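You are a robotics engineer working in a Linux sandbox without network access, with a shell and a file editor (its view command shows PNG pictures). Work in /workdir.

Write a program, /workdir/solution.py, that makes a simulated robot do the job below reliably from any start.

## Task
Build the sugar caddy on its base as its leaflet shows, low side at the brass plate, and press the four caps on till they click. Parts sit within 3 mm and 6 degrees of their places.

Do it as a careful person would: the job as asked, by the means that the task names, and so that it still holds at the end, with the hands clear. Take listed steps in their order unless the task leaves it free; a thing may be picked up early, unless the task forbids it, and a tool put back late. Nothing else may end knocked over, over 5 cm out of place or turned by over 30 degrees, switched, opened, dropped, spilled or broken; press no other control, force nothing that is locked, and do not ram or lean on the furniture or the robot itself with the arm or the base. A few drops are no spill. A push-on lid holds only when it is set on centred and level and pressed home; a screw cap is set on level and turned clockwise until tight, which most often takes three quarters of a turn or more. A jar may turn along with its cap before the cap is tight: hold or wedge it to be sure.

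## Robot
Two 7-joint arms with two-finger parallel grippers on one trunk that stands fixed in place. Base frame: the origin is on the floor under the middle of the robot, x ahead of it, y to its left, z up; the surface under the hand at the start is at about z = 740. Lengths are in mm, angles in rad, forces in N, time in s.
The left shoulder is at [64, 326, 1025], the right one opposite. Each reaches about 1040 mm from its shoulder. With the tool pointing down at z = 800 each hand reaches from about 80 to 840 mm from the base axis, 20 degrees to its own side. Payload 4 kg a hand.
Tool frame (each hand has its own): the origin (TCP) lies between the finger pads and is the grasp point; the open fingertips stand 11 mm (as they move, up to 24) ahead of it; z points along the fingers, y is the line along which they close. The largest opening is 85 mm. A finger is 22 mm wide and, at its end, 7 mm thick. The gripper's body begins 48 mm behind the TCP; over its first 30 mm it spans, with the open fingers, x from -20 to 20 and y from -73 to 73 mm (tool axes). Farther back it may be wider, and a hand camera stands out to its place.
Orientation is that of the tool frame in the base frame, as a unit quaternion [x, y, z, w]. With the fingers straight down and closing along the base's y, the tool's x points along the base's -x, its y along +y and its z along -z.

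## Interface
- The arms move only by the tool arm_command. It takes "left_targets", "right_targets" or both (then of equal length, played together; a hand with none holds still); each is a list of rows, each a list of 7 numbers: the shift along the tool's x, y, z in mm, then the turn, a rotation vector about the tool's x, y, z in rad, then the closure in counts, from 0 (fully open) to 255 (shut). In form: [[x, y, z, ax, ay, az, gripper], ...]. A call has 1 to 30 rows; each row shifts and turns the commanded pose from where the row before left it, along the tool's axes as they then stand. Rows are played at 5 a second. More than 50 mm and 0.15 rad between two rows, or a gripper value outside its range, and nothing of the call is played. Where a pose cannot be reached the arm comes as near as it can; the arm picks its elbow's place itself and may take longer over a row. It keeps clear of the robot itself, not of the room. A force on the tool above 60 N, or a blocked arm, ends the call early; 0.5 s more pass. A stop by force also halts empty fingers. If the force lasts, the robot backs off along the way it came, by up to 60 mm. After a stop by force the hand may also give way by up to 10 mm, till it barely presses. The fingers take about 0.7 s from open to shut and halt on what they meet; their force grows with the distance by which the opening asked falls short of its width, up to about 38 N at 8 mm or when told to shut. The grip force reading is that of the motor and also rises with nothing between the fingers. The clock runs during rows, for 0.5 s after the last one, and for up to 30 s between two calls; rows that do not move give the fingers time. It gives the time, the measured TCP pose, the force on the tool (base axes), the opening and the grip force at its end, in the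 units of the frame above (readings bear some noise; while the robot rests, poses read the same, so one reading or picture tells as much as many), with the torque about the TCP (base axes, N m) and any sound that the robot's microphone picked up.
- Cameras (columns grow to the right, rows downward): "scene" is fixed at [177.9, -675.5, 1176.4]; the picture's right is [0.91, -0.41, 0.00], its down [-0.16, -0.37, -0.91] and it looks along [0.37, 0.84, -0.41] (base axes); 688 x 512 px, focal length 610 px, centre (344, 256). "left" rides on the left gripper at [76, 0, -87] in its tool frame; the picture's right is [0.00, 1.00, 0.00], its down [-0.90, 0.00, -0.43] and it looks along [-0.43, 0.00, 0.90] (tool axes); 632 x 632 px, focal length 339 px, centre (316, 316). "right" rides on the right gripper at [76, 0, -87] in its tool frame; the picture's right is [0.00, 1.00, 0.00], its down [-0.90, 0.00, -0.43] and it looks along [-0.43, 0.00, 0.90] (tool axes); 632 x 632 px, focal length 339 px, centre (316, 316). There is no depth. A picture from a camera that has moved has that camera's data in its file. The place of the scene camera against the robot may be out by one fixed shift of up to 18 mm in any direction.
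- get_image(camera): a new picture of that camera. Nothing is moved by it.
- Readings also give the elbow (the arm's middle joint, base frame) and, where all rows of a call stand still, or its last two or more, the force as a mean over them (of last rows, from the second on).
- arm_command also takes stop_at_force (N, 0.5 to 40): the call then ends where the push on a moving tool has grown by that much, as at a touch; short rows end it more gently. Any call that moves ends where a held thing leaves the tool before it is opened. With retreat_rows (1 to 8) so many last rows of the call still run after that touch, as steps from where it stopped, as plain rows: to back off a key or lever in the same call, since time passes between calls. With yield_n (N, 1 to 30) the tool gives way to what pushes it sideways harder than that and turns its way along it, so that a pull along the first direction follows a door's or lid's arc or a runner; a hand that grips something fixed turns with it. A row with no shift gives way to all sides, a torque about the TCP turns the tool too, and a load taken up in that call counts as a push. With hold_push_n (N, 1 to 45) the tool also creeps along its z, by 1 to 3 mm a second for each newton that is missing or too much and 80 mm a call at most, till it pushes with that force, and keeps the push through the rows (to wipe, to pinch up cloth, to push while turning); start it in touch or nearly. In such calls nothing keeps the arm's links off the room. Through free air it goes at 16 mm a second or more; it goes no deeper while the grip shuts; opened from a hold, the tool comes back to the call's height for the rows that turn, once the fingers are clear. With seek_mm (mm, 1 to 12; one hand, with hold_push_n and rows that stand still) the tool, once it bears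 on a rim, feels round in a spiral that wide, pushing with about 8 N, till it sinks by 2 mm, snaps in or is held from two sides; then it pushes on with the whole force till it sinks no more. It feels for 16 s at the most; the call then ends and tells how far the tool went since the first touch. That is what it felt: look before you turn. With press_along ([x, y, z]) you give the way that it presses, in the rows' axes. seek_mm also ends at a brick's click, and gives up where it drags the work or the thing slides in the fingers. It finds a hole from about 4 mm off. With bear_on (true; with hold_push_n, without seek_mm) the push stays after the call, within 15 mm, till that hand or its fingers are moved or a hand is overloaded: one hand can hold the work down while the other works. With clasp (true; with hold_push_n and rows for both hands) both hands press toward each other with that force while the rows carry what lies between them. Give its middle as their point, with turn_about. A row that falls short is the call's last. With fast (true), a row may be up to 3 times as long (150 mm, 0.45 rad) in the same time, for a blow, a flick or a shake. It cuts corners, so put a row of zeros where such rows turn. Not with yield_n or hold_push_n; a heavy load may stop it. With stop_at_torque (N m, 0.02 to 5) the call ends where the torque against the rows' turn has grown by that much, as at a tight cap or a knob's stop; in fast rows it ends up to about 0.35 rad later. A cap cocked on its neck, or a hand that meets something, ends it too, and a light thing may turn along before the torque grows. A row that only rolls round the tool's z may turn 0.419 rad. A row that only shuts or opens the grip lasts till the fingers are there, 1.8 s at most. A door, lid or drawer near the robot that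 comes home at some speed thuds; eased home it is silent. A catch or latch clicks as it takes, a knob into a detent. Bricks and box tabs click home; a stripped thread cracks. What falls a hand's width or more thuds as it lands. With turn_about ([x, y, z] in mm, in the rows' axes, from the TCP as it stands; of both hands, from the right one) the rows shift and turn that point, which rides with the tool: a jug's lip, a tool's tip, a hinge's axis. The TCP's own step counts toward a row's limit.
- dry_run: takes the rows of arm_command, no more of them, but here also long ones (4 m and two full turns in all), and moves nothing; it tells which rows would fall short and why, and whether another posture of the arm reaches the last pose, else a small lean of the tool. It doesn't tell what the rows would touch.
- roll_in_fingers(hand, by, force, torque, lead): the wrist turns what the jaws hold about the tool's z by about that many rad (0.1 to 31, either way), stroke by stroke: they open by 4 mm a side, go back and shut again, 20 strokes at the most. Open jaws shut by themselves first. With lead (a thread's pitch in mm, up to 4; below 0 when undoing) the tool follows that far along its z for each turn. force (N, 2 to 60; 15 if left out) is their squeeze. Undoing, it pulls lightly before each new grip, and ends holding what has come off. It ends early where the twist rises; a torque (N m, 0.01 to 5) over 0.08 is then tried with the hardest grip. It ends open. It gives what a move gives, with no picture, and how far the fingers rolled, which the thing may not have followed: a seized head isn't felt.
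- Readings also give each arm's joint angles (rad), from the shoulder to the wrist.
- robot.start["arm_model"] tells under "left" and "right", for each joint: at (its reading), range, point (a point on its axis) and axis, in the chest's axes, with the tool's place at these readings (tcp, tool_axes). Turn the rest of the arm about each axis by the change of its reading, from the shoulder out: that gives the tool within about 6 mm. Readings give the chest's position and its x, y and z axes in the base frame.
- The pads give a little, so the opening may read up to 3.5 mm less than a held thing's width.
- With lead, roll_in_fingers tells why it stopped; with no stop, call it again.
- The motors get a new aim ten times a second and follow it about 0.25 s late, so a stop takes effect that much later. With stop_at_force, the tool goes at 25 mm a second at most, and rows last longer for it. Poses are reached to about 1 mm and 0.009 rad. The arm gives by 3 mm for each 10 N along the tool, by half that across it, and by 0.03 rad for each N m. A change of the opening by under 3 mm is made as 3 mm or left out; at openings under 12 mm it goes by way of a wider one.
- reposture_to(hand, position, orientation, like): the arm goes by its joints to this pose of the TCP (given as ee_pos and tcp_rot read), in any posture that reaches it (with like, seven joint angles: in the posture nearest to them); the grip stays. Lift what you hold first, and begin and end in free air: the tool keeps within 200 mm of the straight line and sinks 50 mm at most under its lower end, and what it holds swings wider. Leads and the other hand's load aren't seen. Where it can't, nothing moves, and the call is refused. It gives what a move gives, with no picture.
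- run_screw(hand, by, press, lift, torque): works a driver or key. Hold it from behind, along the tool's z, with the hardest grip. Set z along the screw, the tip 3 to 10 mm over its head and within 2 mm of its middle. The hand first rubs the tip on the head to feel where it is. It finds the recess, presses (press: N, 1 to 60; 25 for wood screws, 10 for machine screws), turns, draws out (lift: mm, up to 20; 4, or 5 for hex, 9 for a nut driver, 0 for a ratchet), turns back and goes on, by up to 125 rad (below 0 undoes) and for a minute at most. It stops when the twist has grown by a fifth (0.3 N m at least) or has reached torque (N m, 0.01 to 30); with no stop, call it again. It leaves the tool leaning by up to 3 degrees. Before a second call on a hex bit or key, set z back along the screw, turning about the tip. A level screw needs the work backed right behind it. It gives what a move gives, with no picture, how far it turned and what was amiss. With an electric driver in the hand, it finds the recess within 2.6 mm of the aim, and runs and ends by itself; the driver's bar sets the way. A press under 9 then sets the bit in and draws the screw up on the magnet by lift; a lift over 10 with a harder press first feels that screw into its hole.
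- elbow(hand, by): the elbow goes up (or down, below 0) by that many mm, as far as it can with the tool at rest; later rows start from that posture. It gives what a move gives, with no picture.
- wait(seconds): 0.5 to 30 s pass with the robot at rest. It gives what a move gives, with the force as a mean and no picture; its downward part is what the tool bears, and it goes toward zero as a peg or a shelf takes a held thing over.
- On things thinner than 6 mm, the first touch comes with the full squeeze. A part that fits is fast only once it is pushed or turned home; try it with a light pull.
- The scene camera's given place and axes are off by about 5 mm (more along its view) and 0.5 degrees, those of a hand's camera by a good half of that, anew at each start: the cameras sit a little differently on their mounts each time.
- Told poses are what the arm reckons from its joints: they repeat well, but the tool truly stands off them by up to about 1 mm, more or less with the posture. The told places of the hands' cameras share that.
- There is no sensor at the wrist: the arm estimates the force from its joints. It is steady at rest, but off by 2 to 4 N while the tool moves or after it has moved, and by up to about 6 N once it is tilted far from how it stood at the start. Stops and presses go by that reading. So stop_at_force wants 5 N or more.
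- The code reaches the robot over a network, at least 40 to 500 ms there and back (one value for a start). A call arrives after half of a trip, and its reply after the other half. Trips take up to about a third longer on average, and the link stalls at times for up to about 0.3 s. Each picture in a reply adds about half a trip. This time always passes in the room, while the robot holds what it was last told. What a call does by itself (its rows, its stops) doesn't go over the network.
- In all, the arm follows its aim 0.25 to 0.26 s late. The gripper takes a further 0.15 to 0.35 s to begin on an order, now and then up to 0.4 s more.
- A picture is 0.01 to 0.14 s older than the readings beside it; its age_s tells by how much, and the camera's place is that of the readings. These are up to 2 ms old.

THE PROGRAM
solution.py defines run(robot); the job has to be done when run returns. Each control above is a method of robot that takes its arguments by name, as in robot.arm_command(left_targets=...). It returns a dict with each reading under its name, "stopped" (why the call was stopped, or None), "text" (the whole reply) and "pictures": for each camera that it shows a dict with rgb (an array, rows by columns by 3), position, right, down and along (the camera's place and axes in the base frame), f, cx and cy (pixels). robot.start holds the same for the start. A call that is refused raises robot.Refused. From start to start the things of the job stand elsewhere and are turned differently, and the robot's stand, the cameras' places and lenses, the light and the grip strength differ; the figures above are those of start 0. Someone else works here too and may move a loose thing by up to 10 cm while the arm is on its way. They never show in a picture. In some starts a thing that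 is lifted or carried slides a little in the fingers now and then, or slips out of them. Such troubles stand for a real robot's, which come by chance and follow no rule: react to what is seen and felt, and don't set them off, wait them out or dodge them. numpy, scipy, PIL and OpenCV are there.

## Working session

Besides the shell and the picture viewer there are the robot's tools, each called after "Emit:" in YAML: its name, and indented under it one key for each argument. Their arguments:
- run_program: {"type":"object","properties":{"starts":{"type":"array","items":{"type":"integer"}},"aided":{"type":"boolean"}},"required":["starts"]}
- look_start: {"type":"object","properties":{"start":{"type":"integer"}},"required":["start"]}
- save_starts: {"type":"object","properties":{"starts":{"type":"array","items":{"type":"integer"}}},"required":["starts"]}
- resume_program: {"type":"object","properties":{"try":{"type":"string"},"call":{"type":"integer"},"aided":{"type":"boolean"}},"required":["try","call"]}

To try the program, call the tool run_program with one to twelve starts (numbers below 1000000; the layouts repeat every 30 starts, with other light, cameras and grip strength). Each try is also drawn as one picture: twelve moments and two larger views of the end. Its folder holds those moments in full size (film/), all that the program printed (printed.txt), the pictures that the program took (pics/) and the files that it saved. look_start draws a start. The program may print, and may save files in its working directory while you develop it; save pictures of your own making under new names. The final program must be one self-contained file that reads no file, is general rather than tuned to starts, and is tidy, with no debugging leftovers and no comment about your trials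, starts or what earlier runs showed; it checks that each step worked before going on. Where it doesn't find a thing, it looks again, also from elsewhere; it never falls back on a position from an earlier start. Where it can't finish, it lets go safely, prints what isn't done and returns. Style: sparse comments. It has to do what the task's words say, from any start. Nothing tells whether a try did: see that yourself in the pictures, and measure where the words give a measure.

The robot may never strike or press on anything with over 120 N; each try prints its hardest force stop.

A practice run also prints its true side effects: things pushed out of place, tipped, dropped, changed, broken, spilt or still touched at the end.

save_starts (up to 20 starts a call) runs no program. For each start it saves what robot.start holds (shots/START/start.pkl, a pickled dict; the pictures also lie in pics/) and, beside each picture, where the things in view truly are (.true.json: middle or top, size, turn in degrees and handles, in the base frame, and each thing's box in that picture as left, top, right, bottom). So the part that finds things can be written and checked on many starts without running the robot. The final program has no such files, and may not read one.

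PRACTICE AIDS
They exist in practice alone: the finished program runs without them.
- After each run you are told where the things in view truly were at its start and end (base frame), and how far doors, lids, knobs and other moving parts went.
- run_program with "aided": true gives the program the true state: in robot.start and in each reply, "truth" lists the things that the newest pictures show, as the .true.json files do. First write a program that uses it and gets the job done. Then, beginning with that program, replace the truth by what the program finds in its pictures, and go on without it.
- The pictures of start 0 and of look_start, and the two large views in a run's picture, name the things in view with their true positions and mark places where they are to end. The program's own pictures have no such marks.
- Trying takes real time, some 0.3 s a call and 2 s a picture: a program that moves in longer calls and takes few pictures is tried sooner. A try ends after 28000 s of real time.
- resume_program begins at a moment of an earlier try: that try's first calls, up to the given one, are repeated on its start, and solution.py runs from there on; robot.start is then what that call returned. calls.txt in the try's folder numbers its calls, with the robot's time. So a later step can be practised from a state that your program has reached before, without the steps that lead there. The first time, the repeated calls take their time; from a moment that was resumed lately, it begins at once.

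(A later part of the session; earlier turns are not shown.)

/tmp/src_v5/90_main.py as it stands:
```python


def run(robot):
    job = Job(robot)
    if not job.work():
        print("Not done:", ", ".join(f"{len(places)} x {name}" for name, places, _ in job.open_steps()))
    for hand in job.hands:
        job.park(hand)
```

```bash
cd /workdir; cat src/60_find.py src/65_fallen.py
```

```text
# ---------------------------------------------------------------- finding things

CELL = 3.0
GRID = np.stack(np.meshgrid(np.arange(140, 820, CELL), np.arange(-780, 720, CELL), indexing="ij"), -1)


def hues(rgb):
    """Yellowness and redness."""
    r, g, b = np.moveaxis(np.log(rgb + 8), -1, 0)
    return g - b, r - g


def colours(view):
    """Masks of the kit's materials, told apart by their hue against the table's grey."""
    if view.masks is None:
        yellow, red = hues(cv2.GaussianBlur(view.smooth, (0, 0), 0.7))
        uv = view.project(np.c_[GRID[45:165:3, ::3].reshape(-1, 2), np.full(40 * 167, TABLE)])
        y, r = (view.read(uv[view.shows(uv)], image) for image in (yellow, red))
        if len(y) > 50:
            grey = y + r < np.percentile(y + r, 20) + 0.06
            yellow, red = yellow - np.median(y[grey]), red - np.median(r[grey])
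        brass = (yellow > 0.22) & (red < 0.37 * yellow)
        reddish = (red > 0.07) & (red > 0.8 * yellow)
        pale = (yellow > 0.14) & ~brass & ~reddish
        masks = {"brass": brass, "pale": pale, "red": reddish, "wood": pale | reddish,
                 "dark": reddish & (red > 0.95 * yellow)}
        view.masks = {name: mask.astype(np.float32) for name, mask in masks.items()}
    return view.masks


def uncovered(view, bodies):
    """The pixels that neither the gripper nor one of the bodies covers."""
    mask = view.blocked.astype(np.uint8)
    for body in bodies:
        X = apply(body.T, body.shape.corners)
        if apply(inv(view.T), X)[:, 2].min() > 10:
            cv2.fillConvexPoly(mask, cv2.convexHull(view.project(X).round().astype(np.int32)), 1)
    mask[[0, -1]] = mask[:, [0, -1]] = 1
    return 1 - cv2.dilate(mask, np.ones((3, 3), np.uint8)).astype(np.float32)


def evidence(views, colour, heights, known=()):
    """For each cell of the table, from -1 to 1: do the views show this colour at these heights over it?"""
    votes, count = np.zeros(GRID.shape[:2], np.float32), 0.3 * len(heights)
    for view in views:
        free = uncovered(view, known)
        both = np.dstack([(2 * colours(view)[colour] - 1) * free, free])
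        for z in heights:
            seen = view.read(view.project(np.dstack([GRID, np.full(GRID.shape[:2], z)])), both)
            votes, count = votes + seen[..., 0], count + seen[..., 1]
    return (votes / count).astype(np.float32)


def peaks(score, number, apart):
    """The best cells that lie some way apart."""
    score, found = score.copy(), []
    for _ in range(number):
        i = np.unravel_index(score.argmax(), score.shape)
        found.append((i, float(score[i])))
        score[norm(GRID - GRID[i]) < apart] = -9
    return found


def match(layers, yaws, z, number=3):
    """The best poses of a pattern; each layer is a map with the probe points and their weights."""
    best, best_yaw = np.full(GRID.shape[:2], -9.0), np.zeros(GRID.shape[:2])
    n, m = best.shape
    layers = [(np.pad(image, 80), points, weights) for image, points, weights in layers]
    for yaw in yaws:
        score = np.zeros((n, m), np.float32)
        for image, points, weights in layers:
            cells = (points @ shift(yaw=yaw)[:2, :2].T / CELL).round().astype(int) + 80
            for (i, j), weight in zip(cells, weights):
                score += float(weight) * image[i:i + n, j:j + m]
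        best_yaw[score > best] = yaw
        best = np.maximum(best, score)
    return [shift(*GRID[i], z, best_yaw[i]) for i, _ in peaks(best, number, 10)]


def rim_points(x, y):
    corners = box(-x, x, -y, y)
    return np.vstack([np.linspace(p, q, 15) for p, q in zip(corners, np.roll(corners, -1, axis=0))])


def best_fit(views, bodies, scene, poses, sigma):
    """Tries the bodies, led by the first, at each pose and leaves them where the edges fit best."""
    tried = []
    for T in poses:
        move_bodies(bodies, T @ inv(bodies[0].T))
        fit = fit_edges(views, bodies, scene, T, sigma)
        tried.append((fit.support * (fit.count > 30), bodies[0].T))
    support, T = max(tried, key=lambda t: t[0])
    move_bodies(bodies, T @ inv(bodies[0].T))
    return support


def nearest(views, p, number=3):
    """The views that show a point from closest by."""
    views = [view for view in views if view.shows(view.project(p), 15)]
    return sorted(views, key=lambda view: norm(view.T[:3, 3] - p))[:number]


def over(body, X, margin):
    """Which points lie over or under the body, or within the margin of that."""
    return (abs(apply(inv(body.T), X)[..., :2]) < body.shape.high[:2] + margin).all(-1)


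def find_base(views, bodies, scene, yaws):
    """Locates the base, which leads the bodies, with all that stands on it."""
    image = evidence(views, "wood", [TABLE + BASE_THICK], scene)
    points = np.vstack([rim_points(135, 95), rim_points(100, 60), rim_points(147, 107)])
    poses = match([(image, points, np.repeat((1, 0.3, -1), 60))], yaws, TABLE + BASE_THICK)
    return best_fit(nearest(views, poses[0][:3, 3]), bodies, scene, poses, (4, 4, 1.5, 0.002, 0.002, 0.025))


def find_rack(views, names, scene):
    """A rack, followed by its boards, and how well they fit."""
    boards = [Body(name, SHAPES[name], shift(y=RACK_PITCH * k)) for k, name in enumerate(names)]
    layers = []
    for body in boards:
        half, y = body.shape.high[0], body.T[1, 3]
        for share in (-0.8, 0, 0.8):
            x = share * half + np.linspace(-12, 12, 7)
            x = np.r_[x, np.sign(share) * (half + np.array([7, 12]))] if share else x
            image = evidence(views, "red" if "divider" in body.name else "pale",
                             [RACK_FLOOR + top_of(body.name, share * half) - 2], scene)
            layers.append((image, np.c_[x, np.full(len(x), y)], np.where(abs(x) < half, 1, -1)))
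    poses = match(layers, np.radians(np.arange(-180, 180, 3)), RACK_FLOOR)
    views = nearest(views, apply(poses[0], (0, 1.5 * RACK_PITCH, 40)))
    bodies = [Body("rack", SHAPES["rack"], np.eye(4))] + boards
    return bodies, best_fit(views, bodies, scene, poses, (4, 4, 1.5, 0.002, 0.002, 0.025))


def fit_grooves(views, post, scene):
    turned = [post.T @ shift(yaw=k * PI / 2) for k in range(4)]
    return best_fit(views, [post], scene, turned, (0.8, 0.8, 0.8, 0.002, 0.002, 0.03))


def fit_post(views, p, scene):
    """The post that stands near p: its kind, and which way its grooves face."""
    tried = []
    for name in ("short post", "tall post"):
        post = Body(name, SHAPES[name], np.eye(4))
        best_fit(views, [post], scene, [shift(*p, yaw) for yaw in np.arange(4) * 5 * PI / 8],
                 (2.5, 2.5, 0.8, 0.002, 0.002, 0.12))
        tried.append((fit_grooves(views, post, scene), post))
    return max(tried, key=lambda t: t[0])


def find_posts(views, scene, wanted, base=None):
    """Posts that stand on the table, or else on the base, and are not in the scene yet, the surest first."""
    floor = TABLE + BASE_THICK * bool(base)
    image = evidence(views, "dark", floor + np.array([12, 30, 48]), [body for body in scene if body is not base])
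    if base:
        image[~over(base, np.dstack([GRID, image]), 0)] = -1
    spots = [np.r_[GRID[i], floor] for i, score in peaks(cv2.blur(image, (9, 9)), wanted + 2, 32) if score > 0.1]
    stand_ins = [Body("short post", SHAPES["short post"], shift(*p)) for p in spots[:wanted]]
    found = []
    for k, p in enumerate(spots):
        if near := nearest(views, p + (0, 0, 64)):
            support, post = fit_post(near, p, scene + stand_ins[:k] + stand_ins[k + 1:])
            found.append((support, Body(post.name, post.shape, levelled(post.T, floor))))
    return sorted(found, key=lambda t: -t[0])


def find_caps(views, scene, wanted):
    image = cv2.blur(evidence(views, "brass", [TABLE + 8], scene), (9, 9))
    found = []
    for i, score in peaks(image, wanted + 2, 28):
        cap, near = Body("cap", SHAPES["cap"], np.eye(4)), nearest(views, np.r_[GRID[i], TABLE + 8])
        if score > 0.2 and near:
            found.append((best_fit(near, [cap], scene, [shift(*GRID[i], TABLE)], (2.5, 2.5, 0.8) + (1e-3,) * 3), cap))
            cap.T = levelled(cap.T, TABLE)
    return sorted(found, key=lambda t: -t[0])


def plate_contrast(view, T, scene):
    """How much yellower the middle of the base's face at -y is than its flanks; None if it is hidden."""
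    X = np.array([(x, -101, z) for x in np.arange(-110, 111, 2.0) for z in (-6, -9, -12)])
    x = abs(X[:, 0])
    X = apply(T, X)
    yellow, red = hues(view.read(view.project(X)))
    ok = view.clear(X, scene)
    middle, flanks = ((yellow - 1.5 * red)[ok & where] for where in (x < 42, x > 52))
    return np.median(middle) - np.median(flanks) if min(len(middle), len(flanks)) > 40 else None


# ---------------------------------------------------------------- finding a part that has fallen

def gradients(view):
    """The slopes of the three colours' logarithms, along the picture's right and down."""
    image = np.log(view.smooth + 25)
    return [cv2.Sobel(image, cv2.CV_32F, *order, scale=1 / 8) for order in ((1, 0), (0, 1))]


def edge_cloud(views, scene, rack_x):
    """Points in space on the edges that the views agree on and that belong to nothing known."""
    slopes, heights, found = [gradients(view) for view in views], TABLE + np.arange(-3, 130, 1.5), []
    for view, (gx, gy) in zip(views, slopes):
        grain = max(np.median(np.hypot(gx, gy).max(-1)), 0.003)
        ridges = cv2.Canny(*((20 * g / grain).astype(np.int16) for g in (gx, gy)), 45, 80, L2gradient=True)
        by_kit = cv2.dilate(colours(view)["wood"] + colours(view)["brass"], np.ones((7, 7), np.uint8))
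        uv = np.argwhere((ridges * by_kit > 0) & ~view.blocked)[:, ::-1].astype(float)
        if len(uv) < 50:
            continue
        uv = uv[::len(uv) // 6000 + 1]
        here = np.stack([view.read(uv, gx), view.read(uv, gy)], -1)
        normal = np.linalg.svd(here)[2][:, 0]
        a, b, c = (norm(view.read(uv + k * normal, gx) * normal[:, :1] + view.read(uv + k * normal, gy) * normal[:, 1:])
                   for k in (-1, 0, 1))
        uv += normal * (0.5 * (c - a) / np.maximum(2 * b - a - c, 1e-6)).clip(-1, 1)[:, None]
        X = view.on_plane(uv[:, None], heights[:, None])
        here = np.concatenate([view.read(uv, gx), view.read(uv, gy), 0.05 * np.log(view.read(uv) + 25)], -1)[:, None]
        cost = 0
        for other, (ox, oy) in zip(views, slopes):
            if other is not view:
                at = other.project(X)
                there = np.concatenate([other.read(at, ox), other.read(at, oy), 0.05 * np.log(other.read(at) + 25)], -1)
                miss = norm(there - here) / (norm(there[..., :6]) + norm(here[..., :6]) + 0.005)
                cost = cost + np.where(other.shows(at), np.minimum(miss, 0.7), 0.5) / (len(views) - 1)
        k, i = cost[:, 1:-1].argmin(1) + 1, np.arange(len(uv))
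        rival = np.where(abs(np.arange(len(heights)) - k[:, None]) > 5, cost, 1).min(1)
        found.append(X[i, k][(cost[i, k] < 0.35) & (rival > cost[i, k] + 0.08)])
    trees, X = [cKDTree(X) for X in found], np.vstack(found + [np.zeros((0, 3))])
    X = X[sum((tree.query(X)[0] < 1.8 for tree in trees), np.zeros(len(X))) > 2]
    X = X[(X[:, 2] > TABLE + 4) & (X[:, 0] > 60) & (depth_behind(X, rack_x) > -18)]
    X = X[gaps(X, scene, 4) > 3]
    _, cell, count = np.unique((X / 2.5).round(), axis=0, return_inverse=True, return_counts=True)
    return np.stack([np.bincount(cell.ravel(), v, len(count)) for v in X.T], -1) / count[:, None]


def tangents(X):
    """The points that lie on lines, and the lines' directions."""
    near = cKDTree(X).query_ball_point(X, 8)
    rows = []
    for p, group in zip(X, near):
        if len(group) > 4:
            middle = X[group].mean(0)
            _, spread, axes = np.linalg.svd(X[group] - middle, full_matrices=False)
            if spread[1] < 0.35 * spread[0]:
                rows.append(np.r_[middle + axes[0] * ((p - middle) @ axes[0]), axes[0]])
    return np.reshape(rows, (-1, 6))


def pair_frames(A, B):
    """For pairs of points with directions: a frame at the first, and what the second looks like in it."""
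    d = B[:, :3] - A[:, :3]
    x = A[:, 3:] * np.where((d * A[:, 3:]).sum(1, keepdims=True) < 0, -1, 1)
    z = np.cross(x, d)
    along, off = (d * x).sum(1), norm(z)
    z /= off[:, None] + 1e-9
    F = np.tile(np.eye(4), (len(A), 1, 1))
    F[:, :3] = np.stack([x, np.cross(z, x), z, A[:, :3]], -1)
    looks = np.c_[0.5 * along, off, 10 * abs(np.einsum("ni,nij->nj", B[:, 3:], F[:, :3, :3]))]
    keep = (off > 15) & (along > 4)
    return F[keep], looks[keep]


def register(shape, cloud, number=14):
    """Distinct poses that lay the shape's upper edges on many points of the cloud, the best first."""
    lines = tangents(cloud) if len(cloud) > 20 else cloud[:0]
    if len(lines) < 15:
        return []
    rng = np.random.default_rng(0)
    model = np.c_[shape.points, shape.dirs][shape.convex]
    frames, looks = pair_frames(*model[rng.integers(len(model), size=(2, 120000))])
    A, B = lines[rng.integers(len(lines), size=(2, 20000))]
    close = norm(A[:, :3] - B[:, :3]) < 0.8 * norm(shape.high - shape.low)
    seen, wanted = (v[:500] for v in pair_frames(A[close], B[close]))
    if not len(seen):
        return []
    miss, k = cKDTree(looks).query(wanted, 30)
    poses = (seen[:, None] @ np.linalg.inv(frames[k]))[miss < 4]
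    low = shape.low - 4
    cells = np.stack(np.meshgrid(*map(np.arange, low, shape.high + 5), indexing="ij"), -1)
    gap, index = cKDTree(model[:, :3]).query(cells, distance_upper_bound=5)
    pull = (shape.out[shape.convex][index % len(model)], np.exp(-0.5 * (gap / 1.8) ** 2))
    sample, scores = rng.permutation(cloud)[:400], []
    for T in np.array_split(poses, len(poses) // 500 + 1):
        at = ((sample - T[:, None, :3, 3]) @ T[:, :3, :3] - low).round().astype(int)
        at = tuple(np.moveaxis(at.clip(0, np.array(gap.shape) - 1), -1, 0))
        upward = (pull[0][at] * T[:, None, 2, :3]).sum(-1) > -0.3
        scores.append((pull[1][at] * upward).sum(1))
    found = []
    for T in poses[np.argsort(-np.concatenate(scores))[:600]]:
        corners = apply(T, [shape.low, shape.high, (shape.low[0], *shape.high[1:])])
        if len(found) < number and all(abs(corners - other).max() > 9 for _, other in found):
            found.append((T, corners))
    return [T for T, _ in found]


def middle_of(body):
    return body.T @ shift(*(body.shape.low + body.shape.high) / 2)


def fit_freely(views, body, scene, slack):
    """Fits a body that may lie any way, within about so many mm."""
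    size = np.maximum(body.shape.high - body.shape.low, 150 if body.name == "cap" else 30) / 2
    sigma = slack * np.r_[1, 1, 1, 1 / np.maximum(np.roll(size, 1), np.roll(size, 2))]
    return fit_edges(views, [body], scene, middle_of(body), sigma)


def guess_cap(views, cloud):
    """Poses with every tilt, where the cloud has most points on brass."""
    for view in views:
        cloud = cloud[view.read(view.project(cloud), cv2.dilate(colours(view)["brass"], np.ones((9, 9), np.uint8))) > 0.5]
    near = max(cKDTree(cloud).query_ball_point(cloud, 24), key=len, default=[])
    if len(near) < 12:
        return []
    p = (cloud[near].min(0) + cloud[near].max(0)) / 2
    return [shift(*p, 2 * PI * k / n) @ pose(rot=(tilt, 0, 0)) @ shift(z=-7)
            for tilt, n in ((0, 1), (PI, 1), (PI / 4, 6), (PI / 2, 8)) for k in range(n)]


def guess_fallen(views, cloud, name, scene):
    """Likely poses of a part that lies anyhow, the best first."""
    if name == "cap":
        return guess_cap(views, cloud)
    tried = []
    for T in register(SHAPES[name], cloud):
        body = Body(name, SHAPES[name], T)
        support = fit_freely(views[::2], body, scene, 1.5).support
        if support > 0.6 and lowest(body) > TABLE - 8:
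            tried.append((support, body.T))
    return [T for _, T in sorted(tried, key=lambda t: -t[0])[:3]]


def lowest(body):
    return apply(body.T, body.shape.corners)[:, 2].min()


def dowel_contrast(views, post, scene):
    """How much brighter the place of the post's dowel is than what is beside it."""
    p, found = apply(post.T, (0, 0, top_of(post.name) + 4)), [0.0]
    for view in views:
        ray = (view.T[:3, 3] - p) / norm(view.T[:3, 3] - p)
        side = np.cross(ray, post.T[:3, 2])
        if view.clear(np.array([p + 6 * ray]), scene + [post])[0]:
            a, b, c = np.log(view.read(view.project(p + np.outer((-8, 0, 8), side / norm(side))))[:, 0] + 25)
            found.append(np.tanh((b - max(a, c)) / 0.2))
    return float(np.mean(found))


def right_way_up(views, cap, scene):
    """From -1 to 1: is it the dome that shines and the underside that is evenly lit?"""
    ring, votes, weight = np.vstack([circle(r, 16) for r in (7.5, 9.5, 11.5)]), 0.0, 0.2
    for view in views:
        eye = apply(inv(cap.T), view.T[:3, 3])
        facing, X = eye[2] / norm(eye), apply(cap.T, np.c_[ring, np.full(48, 13.0 * (eye[2] > 0))])
        seen = view.clear(X, [body for body in scene if body is not cap])
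        if abs(facing) > 0.3 and seen.sum() > 24:
            low, high = np.percentile(np.log(view.read(view.project(X[seen]))[:, 0] + 10), (15, 85))
            note("face", facing, high - low)  # DEV
            votes, weight = votes + facing * np.tanh((high - low - 0.25) / 0.08), weight + abs(facing)
    return votes / weight


def turned_over(name):
    return pose((0, 0, top_of(name)), (PI, 0, 0))


def settle_fallen(views, name, poses, scene):
    """The best of the poses by views from all round; posts and caps are also tried the other way up."""
    tried = []
    for T in poses:
        body = Body(name, SHAPES[name], T)
        support = fit_freely(views, body, scene, 2.5).support
        tried.append((support + 0.15 * (name == "cap" and abs(T[2, 2]) > 0.9), support, body))
    _, support, body = max(tried, key=lambda t: t[0])
    if width_of(name) > THICK:
        tried, T, clue = [], body.T, right_way_up if name == "cap" else dowel_contrast
        for end, k in itertools.product((np.eye(4), turned_over(name)), range(1 if name == "cap" else 4)):
            body = Body(name, SHAPES[name], T @ end @ shift(yaw=k * PI / 2))
            support = fit_freely(views, body, scene, 1).support
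            tried.append((support + 0.2 * clue(views, body, scene), support, body))
        note("ends", " ".join("%.2f/%.2f" % t[:2] for t in tried))  # DEV
        _, support, body = max(tried, key=lambda t: t[0])
    return support, body
```

```bash
cd /workdir; cat src/70_plan.py src/90_main.py src/dev_extra.py; cat /tmp/drop.py
```

```text
# ---------------------------------------------------------------- choosing a hand and a grasp

CLEAR_Z = TABLE + 145
SKIM = 40.0
PULL_DEPTH = -4.0


def open_width(name):
    return width_of(name) + (9 if width_of(name) == THICK else 12)


@functools.lru_cache(maxsize=64)
def hand_points(opening):
    """Points all over the gripper, its camera and the wrist, in the tool frame."""
    blocks = gripper_blocks(opening) + [np.array(list(itertools.product(*sides)), float) for sides in (
        ((20, 110), (-35, 35), (-78, -130)), ((-60, 0), (-30, 30), (-85, -130)))]
    lines = [np.linspace(p, q, 2 + int(norm(q - p) / 9)) for block in blocks
             for p, q in itertools.combinations(block, 2)]
    rings = [np.c_[circle(48), np.full(12, z)] for z in range(-90, -340, -30)]
    return np.unique(np.vstack(lines + rings).round(), axis=0)


def depth_behind(X, rack_x):
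    """How far each point stays in front of the leaflet and its stand, which lean away behind the racks."""
    h = X[:, 2] - TABLE
    return rack_x + np.minimum(115 + 0.55 * h, 195) + 5 * np.maximum(h - 280, 0) - X[:, 0]


def room_behind(X, rack_x):
    return depth_behind(X, rack_x).min()


def cells(X):
    """The grid's row and column under each point."""
    return ((X[..., :2] - GRID[0, 0]) / CELL).round().astype(np.int32).clip(0, np.array(GRID.shape[:2]) - 1)


def relief(scene):
    """For each cell of the table, the height of whatever stands on it or close by."""
    heights = np.full(GRID.shape[:2], TABLE, np.float32)
    for X in sorted((apply(body.T, body.shape.corners) for body in scene), key=lambda X: X[:, 2].max()):
        cv2.fillConvexPoly(heights, cv2.convexHull(cells(X)[:, ::-1].astype(np.int32)), X[:, 2].max())
    return cv2.dilate(heights, cv2.getStructuringElement(cv2.MORPH_ELLIPSE, (15, 15)))


def heights_under(X, heights):
    return heights[tuple(np.moveaxis(cells(X), -1, 0))]


def low_routes(hand, T, turn, heights, rack_x):
    """Ways to T that keep a load just above the heights, first those on which a slip would do least harm."""
    load = apply(hand.hold, np.vstack([hand.load.shape.corners, hand.load.shape.points])[::5])
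    X, found = np.vstack([load, hand_points(hand.opening)[::4]]), []
    least = min(0, *(room_behind(apply(P, X), rack_x) for P in (hand.T, T))) - 3
    straight = between(hand.T, T, turn, step=999, swing=0.02)
    for dx, dy, share in itertools.product((0, -60, 60, -120), (0, -60, 60, -120, 120), (0.5, 0, 1)):
        via = straight[int(share * (len(straight) - 1))].copy()
        via[:3, 3] = (hand.T + T)[:3, 3] / 2 + (dx, dy, 0)
        path = [hand.T] + between(hand.T, via, share * turn, 30) + between(via, T, (1 - share) * turn, 30)
        Y = np.array([apply(at_height(P, 0), X) for P in path])
        z = (heights_under(Y, heights) - Y[..., 2]).max(1)
        z[[0, -1]] = np.maximum(z[[0, -1]], (hand.T[2, 3], T[2, 3]))
        k = np.arange(len(z))
        z = (ndimage.maximum_filter1d(z, 3) - 30 * abs(k[:, None] - k)).max(1)
        Y[..., 2] += z[:, None]
        if room_behind(Y.reshape(-1, 3), rack_x) > least:
            x, _, foot = Y[:, :len(load)].min(1).T
            risk = ((foot - TABLE + 20) * (1 + 3 * np.exp((rack_x - 280 - x).clip(None, 0) / 50))).sum()
            found.append((risk, [at_height(P, height) for P, height in zip(path, z)]))
    for _, path in sorted(found, key=lambda way: way[0])[:9:4]:
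        yield between(hand.T, path[0], step=30) + path[1:] + between(path[-1], T, step=30)


def high_routes(hand, T, turn, rack_x):
    """Ways to T that go up, across over everything on the table, and down."""
    X = hand_points(hand.opening)[::4]
    if hand.load:
        X = np.vstack([X, apply(hand.hold, hand.load.shape.corners)])
    z = CLEAR_Z - min((X @ P[2, :3]).min() for P in [hand.T, DOWN] + between(hand.T, T, step=999))
    A, B = ends = [at_height(P, max(z, P[2, 3])) for P in (hand.T, T)]
    least = min(0, *(room_behind(apply(P, X), rack_x) for P in (hand.T, A, B, T))) - 3
    detours = [[shift(x=min(0, x - P[0, 3])) @ P for P in ends] for x in (420, 350)]
    detours.append([tool_pose((400, P[1, 3], P[2, 3] + 40), heading_of(P)) for P in ends])
    for across in [between(A, B, turn)] + [between(A, C) + between(C, D, turn) + between(D, B) for C, D in detours]:
        if all(room_behind(apply(P, X), rack_x) > least for P in across):
            yield between(hand.T, A) + across + between(B, T)


def crowding(gap):
    return max(0, (7 - gap) / 4) ** 2 + 20 * (gap < 0.5)


def pose_cost(T, points, scene, rack_x):
    """What it costs that a hand at T comes close to the bodies or to the leaflet."""
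    X = apply(T, points)
    near = [body for body in scene if norm(body.T[:2, 3] - T[:2, 3]) < 300]
    return crowding(min(gaps(X, near, 7).min(), room_behind(X, rack_x) + 20))


def pair_cost(hand, A, points_a, B, points_b):
    """What it costs that this hand is at A while the other one is at B."""
    gap = cKDTree(apply(A, points_a)).query(apply(B, points_b), distance_upper_bound=40)[0].min()
    wrists = hand.sign * (apply(A, (0, 0, -WRIST)) - apply(B, (0, 0, -WRIST)))[1]
    return crowding((gap - 8) / 2) + max(0, (200 - wrists) / 50) ** 2


def grasps(name):
    """Tool poses in a part's frame, each with a cost."""
    if name == "cap":
        options = [(h, tilt, 25.0 + 11 * abs(tilt), 10 * abs(tilt)) for h in range(0, 360, 30)
                   for tilt in (0, 0.12, -0.12)]
    elif "post" in name:
        options = [(h, tilt, top_of(name) - 2, 3 * abs(tilt) + 2 * (tilt < 0)) for h in range(0, 360, 90)
                   for tilt in (0, 0.22, 0.44, -0.22, -0.44)]
    else:
        options = [(h, tilt, top_of(name) + (7 if name == "long divider" else 3), cost) for h in (0, 180)
                   for tilt, cost in ((0.4, 0), (0.22, 0.7), (0, 2), (-0.22, 4), (-0.4, 5))]
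    return [(tool_pose((0, 0, z), np.radians(h), tilt), cost) for h, tilt, z, cost in options]


def twins(name):
    """The turns about the vertical that leave a part as it is."""
    if name == "cap":
        return [shift(yaw=k * PI / 6) for k in range(12)]
    return [shift(yaw=a) for a in (0, PI)[:2 if name in ("front board", "back board", "long divider") else 1]]


class Plan:
    def __init__(self, cost, hand, part, grasp, place):
        self.cost, self.hand, self.part, self.grasp, self.place = cost, hand, part, grasp, place
        self.origin = part.T

    def resembles(self, other):
        return (self.hand is other.hand and self.part.name == other.part.name
                and abs(self.place @ self.grasp - other.place @ other.grasp).max() < 0.3
                and norm(self.origin[:3, 3] - other.origin[:3, 3]) < 10)


def plans(hands, parts, places, base, scene, rack_x):
    """All ways to bring one of the parts to one of the places on the base, the easiest first."""
    name = parts[0].name
    points, known = hand_points(open_width(name)), {}

    def cost_at(T, part):
        key = (id(part), T.round(2).tobytes())
        if key not in known:
            cost = pose_cost(T, points, [body for body in scene if body is not part], rack_x)
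            known[key] = [cost + max(hand.strain(shift(z=z) @ T) for z in (0, 70, 140)) for hand in hands]
        return known[key]

    found = []
    for part, (grasp, cost) in itertools.product(parts, grasps(name)):
        take = [0] * len(hands) if part.fallen else cost_at(part.T @ grasp, part)
        for place in (p @ twin for p in places for twin in twins(name)):
            put = cost_at(base @ place @ grasp, None)
            found += [Plan(cost + a + b, hand, part, grasp, place) for hand, a, b in zip(hands, take, put)]
    return sorted(found, key=lambda plan: plan.cost)


def caps_next(caps, places):
    """The caps and the places to choose from: short posts first, and for them the nearest caps."""
    short = [T for T in places if T[1, 3] < 0]
    tall = [T for T in places if T[1, 3] > 0]
    returned = [cap for cap in caps if cap.for_tall_post]
    if returned and tall:
        return returned, tall
    if short:
        return sorted(caps, key=lambda cap: cap.T[0, 3])[:len(short)], short
    return caps, tall


def pulling_plans(hands, cap, base, scene, rack_x):
    """Ways for one hand to grip a cap on a short post while the other holds the front board down beside it."""
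    x = apply(inv(base), cap.T[:3, 3])[0]
    outward = yaw_of(base) + PI * (x < 0)
    grips = [(tool_pose(apply(cap.T, (0, 0, PULL_DEPTH)), outward + PI + turn, -lean), lean + abs(turn))
             for turn in (0, -0.5, 0.5) for lean in (0, 0.15, 0.3)]
    holds = [(tips_on(apply(base, (x - np.sign(x) * reach, -HALF_Y, 46)), outward + turn, -lean), reach / 40 + lean)
             for reach in (48, 60) for turn in (0, -0.5, 0.5) for lean in (0.4, 0.5, 0.6)]
    wide, shut = (X[X[:, 2] < -30][::3] for X in (hand_points(open_width("cap")), hand_points(0)))
    found = []
    for puller, holder in itertools.permutations(hands):
        firsts = [(puller.strain(A) + pose_cost(A, wide, scene, rack_x) + cost, A) for A, cost in grips]
        seconds = [(holder.strain(B) + pose_cost(B, shut, scene, rack_x) + cost, B) for B, cost in holds]
        found += [(a + b + pair_cost(puller, A, wide, B, shut), puller, A, holder, B)
                  for (a, A), (b, B) in itertools.product(firsts, seconds) if a + b < 15]
    return [way[1:] for way in sorted(found, key=lambda way: way[0])]


def free_spots(scene, rack_x, number=3):
    """Roomy places on the table, among the things that stand on it and near the robot's middle."""
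    feet = np.vstack([apply(body.T, body.shape.corners)[:, :2] for body in scene])
    hull = cv2.convexHull(feet.astype(np.float32))
    score = np.full(GRID.shape[:2], -9.0)
    for i in itertools.product(range(0, len(GRID), 6), range(0, GRID.shape[1], 6)):
        x, y = GRID[i]
        if x < rack_x + 20 and abs(y) < 400 and cv2.pointPolygonTest(hull, (x, y), True) > -10:
            room = gaps(np.array([(x, y, TABLE + z) for z in (10, 40, 70)]), scene, 65).min()
            score[i] = min(room, 65) - 0.05 * np.hypot(x - 420, y) if room > 35 else -9
    return [GRID[i] for i, value in peaks(score, number, 70) if value > 0]


# ---------------------------------------------------------------- taking up a part that has fallen

def pinches(name):
    """Frames in a part whose y is a line to close the fingers along, each with the part's width there."""
    if name == "cap":
        return [(shift(yaw=k * PI / 6) @ shift(x, 0, 7), 30.0) for k in range(6) for x in (-10, 0, 10)]
    if "post" in name:
        return [(shift(z=z, yaw=yaw), 28.0) for z in np.linspace(12, top_of(name) - 10, 5) for yaw in (0, PI / 2)]
    half, slope = SHAPES[name].high[0], top_of(name, 1) - top_of(name)
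    by_faces = [(shift(x, 0, z), THICK) for x in np.linspace(22 - half, half - 22, 7) for z in (10, top_of(name, x) - 10)]
    by_edges = [(pose((x, 0, top_of(name, x) / 2), (0, -slope / 2, 0)) @ pose(rot=(PI / 2, 0, 0)), top_of(name, x))
                for x in ((-52, 52) if half < 100 else (-85, -62, 62, 85))]
    return by_faces + by_edges


def catch_width(width):
    return min(width + 10, 85)


def hand_gap(T, points, scene):
    X = apply(T, points)
    return min(X[:, 2].min() - TABLE, gaps(X, [b for b in scene if norm(b.T[:2, 3] - T[:2, 3]) < 300], 7).min())


def catches(hands, part, scene, rack_x):
    """All ways to grip the part as it lies: cost, hand, grasp and width, the easiest first."""
    pad, found = np.array(list(itertools.product(range(-10, 11, 2), [0], np.arange(-29.5, 0)))), []
    core, least = (Shape([], plain=[([circle(3.5)], 1, 11)]), 30) if part.name == "cap" else (part.shape, 90)
    for (frame, width), flip, angle in itertools.product(pinches(part.name), (0, PI), np.arange(24) * PI / 12):
        tips = frame @ pose(rot=(0, angle, 0)) @ shift(yaw=flip)
        if (part.T @ tips)[2, 2] > -0.45:
            continue
        shut, wide = hand_points(width), hand_points(catch_width(width))
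        for depth in (16, 11, 7, 3, 1, -3):
            area = 2 * core.contains(apply(tips @ shift(z=depth), pad)).sum()
            grasp = tips @ shift(z=depth - tip_reach(width))
            T = part.T @ grasp
            if area < least or min(hand.strain(T) for hand in hands) > 6 or (gap := hand_gap(T, shut, scene)) < 0.8:
                continue
            gap = min(gap + 2, *(hand_gap(T @ shift(z=-back), wide, scene + [part]) for back in (0, 20, 45)))
            if gap > 0.8 and (room := room_behind(apply(T, wide), rack_x)) > -42:
                cost = 3.3 * least / area + crowding(gap) / 2 + norm((T - middle_of(part))[:2, 3]) / 80 - min(room, 0) / 10
                found += [(cost + max(hand.strain(shift(z=z) @ T) for z in (0, 140)), hand, grasp, width)
                          for hand in hands]
                break
    return sorted((catch for catch in found if catch[0] < 14), key=lambda catch: catch[0])


def stands(hand, grasp, width, spots, scene, rack_x):
    """Upright poses on the spots for a part in this grasp, each with its cost."""
    points = hand_points(catch_width(width))
    drop = max(0, 2 - apply(grasp, points)[:, 2].min())
    if drop > 35 or grasp[2, 2] > -0.4:
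        return []
    poses = [(max(hand.strain(shift(z=z) @ T @ grasp) for z in (0, 100)), T)
             for T in (shift(*p, TABLE, k * PI / 6) for p in spots for k in range(12))]
    return [(strain + drop / 2 + pose_cost(T @ grasp, points, scene, rack_x), T)
            for strain, T in sorted(poses, key=lambda way: way[0])[:14]]


def meetings(giver, held, width, plan, heights, rack_x):
    """Poses in mid-air at which a part can pass from the giver's grasp to the plan's, each with its cost."""
    a, b = held[:3, 2], plan.grasp[:3, 2]
    if not -0.8 < a @ b < 0.6:
        return []
    ours = apply(held, hand_points(catch_width(width))[::2])
    theirs = apply(plan.grasp, hand_points(open_width(plan.part.name))[::2])
    theirs = np.vstack([theirs, theirs + (0, 0, 25)])
    gap = cKDTree(ours).query(theirs, distance_upper_bound=30)[0].min()
    if gap < 7:
        return []
    up, across = -(a + b) / norm(a + b), giver.sign * (b - a) / norm(b - a)
    frame = np.eye(4)
    frame[:3] = np.c_[np.cross(across, up), across, up, (held + plan.grasp)[:3, 3] / 2]
    X, found = np.vstack([ours[::3], theirs[::3], plan.part.shape.corners]), []
    for back, lean, turn in itertools.product((160, 90, 20), (0, -0.4, -0.8), (0, -0.5, 0.5)):
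        M = pose((rack_x - back, 0, 0), (0, lean, 0)) @ shift(yaw=turn) @ inv(frame)
        Y = apply(M, X)
        z = (heights_under(Y, heights) - Y[:, 2]).max() + 15
        M = shift(z=z) @ M
        cost = giver.strain(M @ held) + plan.hand.strain(M @ plan.grasp) + abs(lean) + abs(turn) + (z - TABLE) / 150
        found.append((cost + crowding(gap / 2) + crowding(room_behind(apply(M, X), rack_x)), M))
    return found


def run(robot):
    job = Job(robot)
    done = job.work()
    job.leave()
    if not done:
        left = [f"{len(places)} x {name}" for name, places, _ in job.open_steps()]
        print("Not done:", ", ".join(left or ["the last checks"]))


# ---- dev hooks
import pickle, traceback, time
_LOG, _V, _TRUTH = [], [], [None]
_NAMES = {'caddy base': 'base', 'low front board': 'front board', 'tall back board': 'back board', 'sloped end board': 'end board', 'brass post cap': 'cap'}
def _fmt(a):
    if isinstance(a, (np.ndarray, list)) and len(a) and not isinstance(a[0], str):
        a = np.array(a, float)
        if len(a) >= 6: return "[" + " ".join("%.2f" % v for v in a[:3]) + " | " + " ".join("%.1f" % (1000 * v) for v in a[3:6]) + "".join(" %.2f" % v for v in a[6:]) + "]"
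        return "[" + " ".join("%.2f" % v for v in a) + "]"
    return "%.2f" % a if isinstance(a, (float, np.floating)) else str(a)
_CALLS = [0]
def note(*a):
    with open("log.txt", "a") as f: f.write("p%d c%d " % (len(_V) - 1, _CALLS[0]) + " ".join(_fmt(v) for v in a) + "\n")
_look, _fit, _run = Hand.look, fit_edges, run
def _look2(self):
    v = _look(self); v.n = len(_V); _V.append(dict(told=v.told, tool=v.tool, f=v.f, centre=v.centre, side=self.side, opening=self.opening, read=self.T.copy(), lens=self.lens.copy(), truth=_TRUTH[0], load=self.load and (self.load.name, self.load.T.copy())))
    cv2.imwrite("v%03d.png" % v.n, v.rgb[:, :, ::-1])
    if self.load and _TRUTH[0]:
        s = self.load.shape; c = apply(self.load.T, (s.low + s.high) / 2)
        ts = [t for t in _TRUTH[0] if _NAMES.get(t["name"], t["name"]) == self.load.name]
        if ts:
            t = min(ts, key=lambda t: norm(t["centre"] - c))
            if norm(t["centre"] - c) < 60: note("true-believed", (t["centre"] - c) @ v.tool[:3, :3], "tilt", t["tilt"], "believed %.1f" % np.degrees(np.arccos(min(1, self.load.T[2, 2]))))
    return v
Hand.look = _look2
def fit_edges(views, bodies, scene, pivot, sigma, search=True):
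    before = [b.T.copy() for b in bodies]
    r = _fit(views, bodies, scene, pivot, sigma, search)
    if len(views) == 1:
        _LOG.append(dict(n=views[0].n, T=views[0].T.copy(), before=before, bodies=[(b.name, b.T.copy()) for b in bodies], scene=[(b.name, b.T.copy()) for b in scene if b not in bodies], pivot=pivot.copy(), sigma=sigma, search=search, support=r.support, count=r.count, move=r.move))
    return r
class _Proxy:
    def __init__(self, robot): self._r, self.start, self.Refused = robot, robot.start, robot.Refused
    def __getattr__(self, name):
        def call(**k):
            _CALLS[0] += 1
            r = getattr(self._r, name)(**k)
            if name == "get_image": _TRUTH[0] = r.get("truth")
            if name == "dry_run" and "every row is in reach" not in r["text"]: note("dry", r["text"][:160].replace("\n", " "))
            if name != "dry_run" and (r.get("heard") or r.get("stopped")): note("EVENT", r.get("t"), r.get("heard"), str(r.get("stopped"))[:110], r.get("left_opening"), r.get("right_opening"), r.get("left_ee_pos"), r.get("right_ee_pos"))
            return r
        return call
def run(robot):
    t0 = time.process_time()
    try:
        _run(_Proxy(robot))
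    except Exception:
        print(traceback.format_exc()[-900:])
    finally:
        note("cpu", time.process_time() - t0)
        pickle.dump((_V, _LOG), open("fits.pkl", "wb"))

# ---- practice only: lets go of the load at a random point of a carry
_RNG = np.random.default_rng(_SEED)
_DROPS = {}
_play = Hand.play
def _play2(self, path, **options):
    name = self.load and self.load.name
    if name and not options and len(path) > 5 and not self.load.fallen and _DROPS.get(name, 0) < _WANT.get(name, 0):
        ks = [k for k in range(2, len(path) - 2) if norm((path[k + 1] - path[k])[:2, 3]) > 10]
        if ks and _RNG.random() < 0.7:
            _DROPS[name] = _DROPS.get(name, 0) + 1
            k = int(_RNG.choice(ks)); rows = self.rows(path[:k + 4], self.T)
            for row in rows[k:]: row[6] = max(0, 255 - 3 * int(self.width + 14))
            for i in range(0, len(rows), 30): self.read(self.robot.arm_command(**{self.side + "_targets": rows[i:i + 30]}))
            note("FORCED DROP", name, self.T[:3, 3])
            return self.grip(0)
    return _play(self, path, **options)
Hand.play = _play2
```

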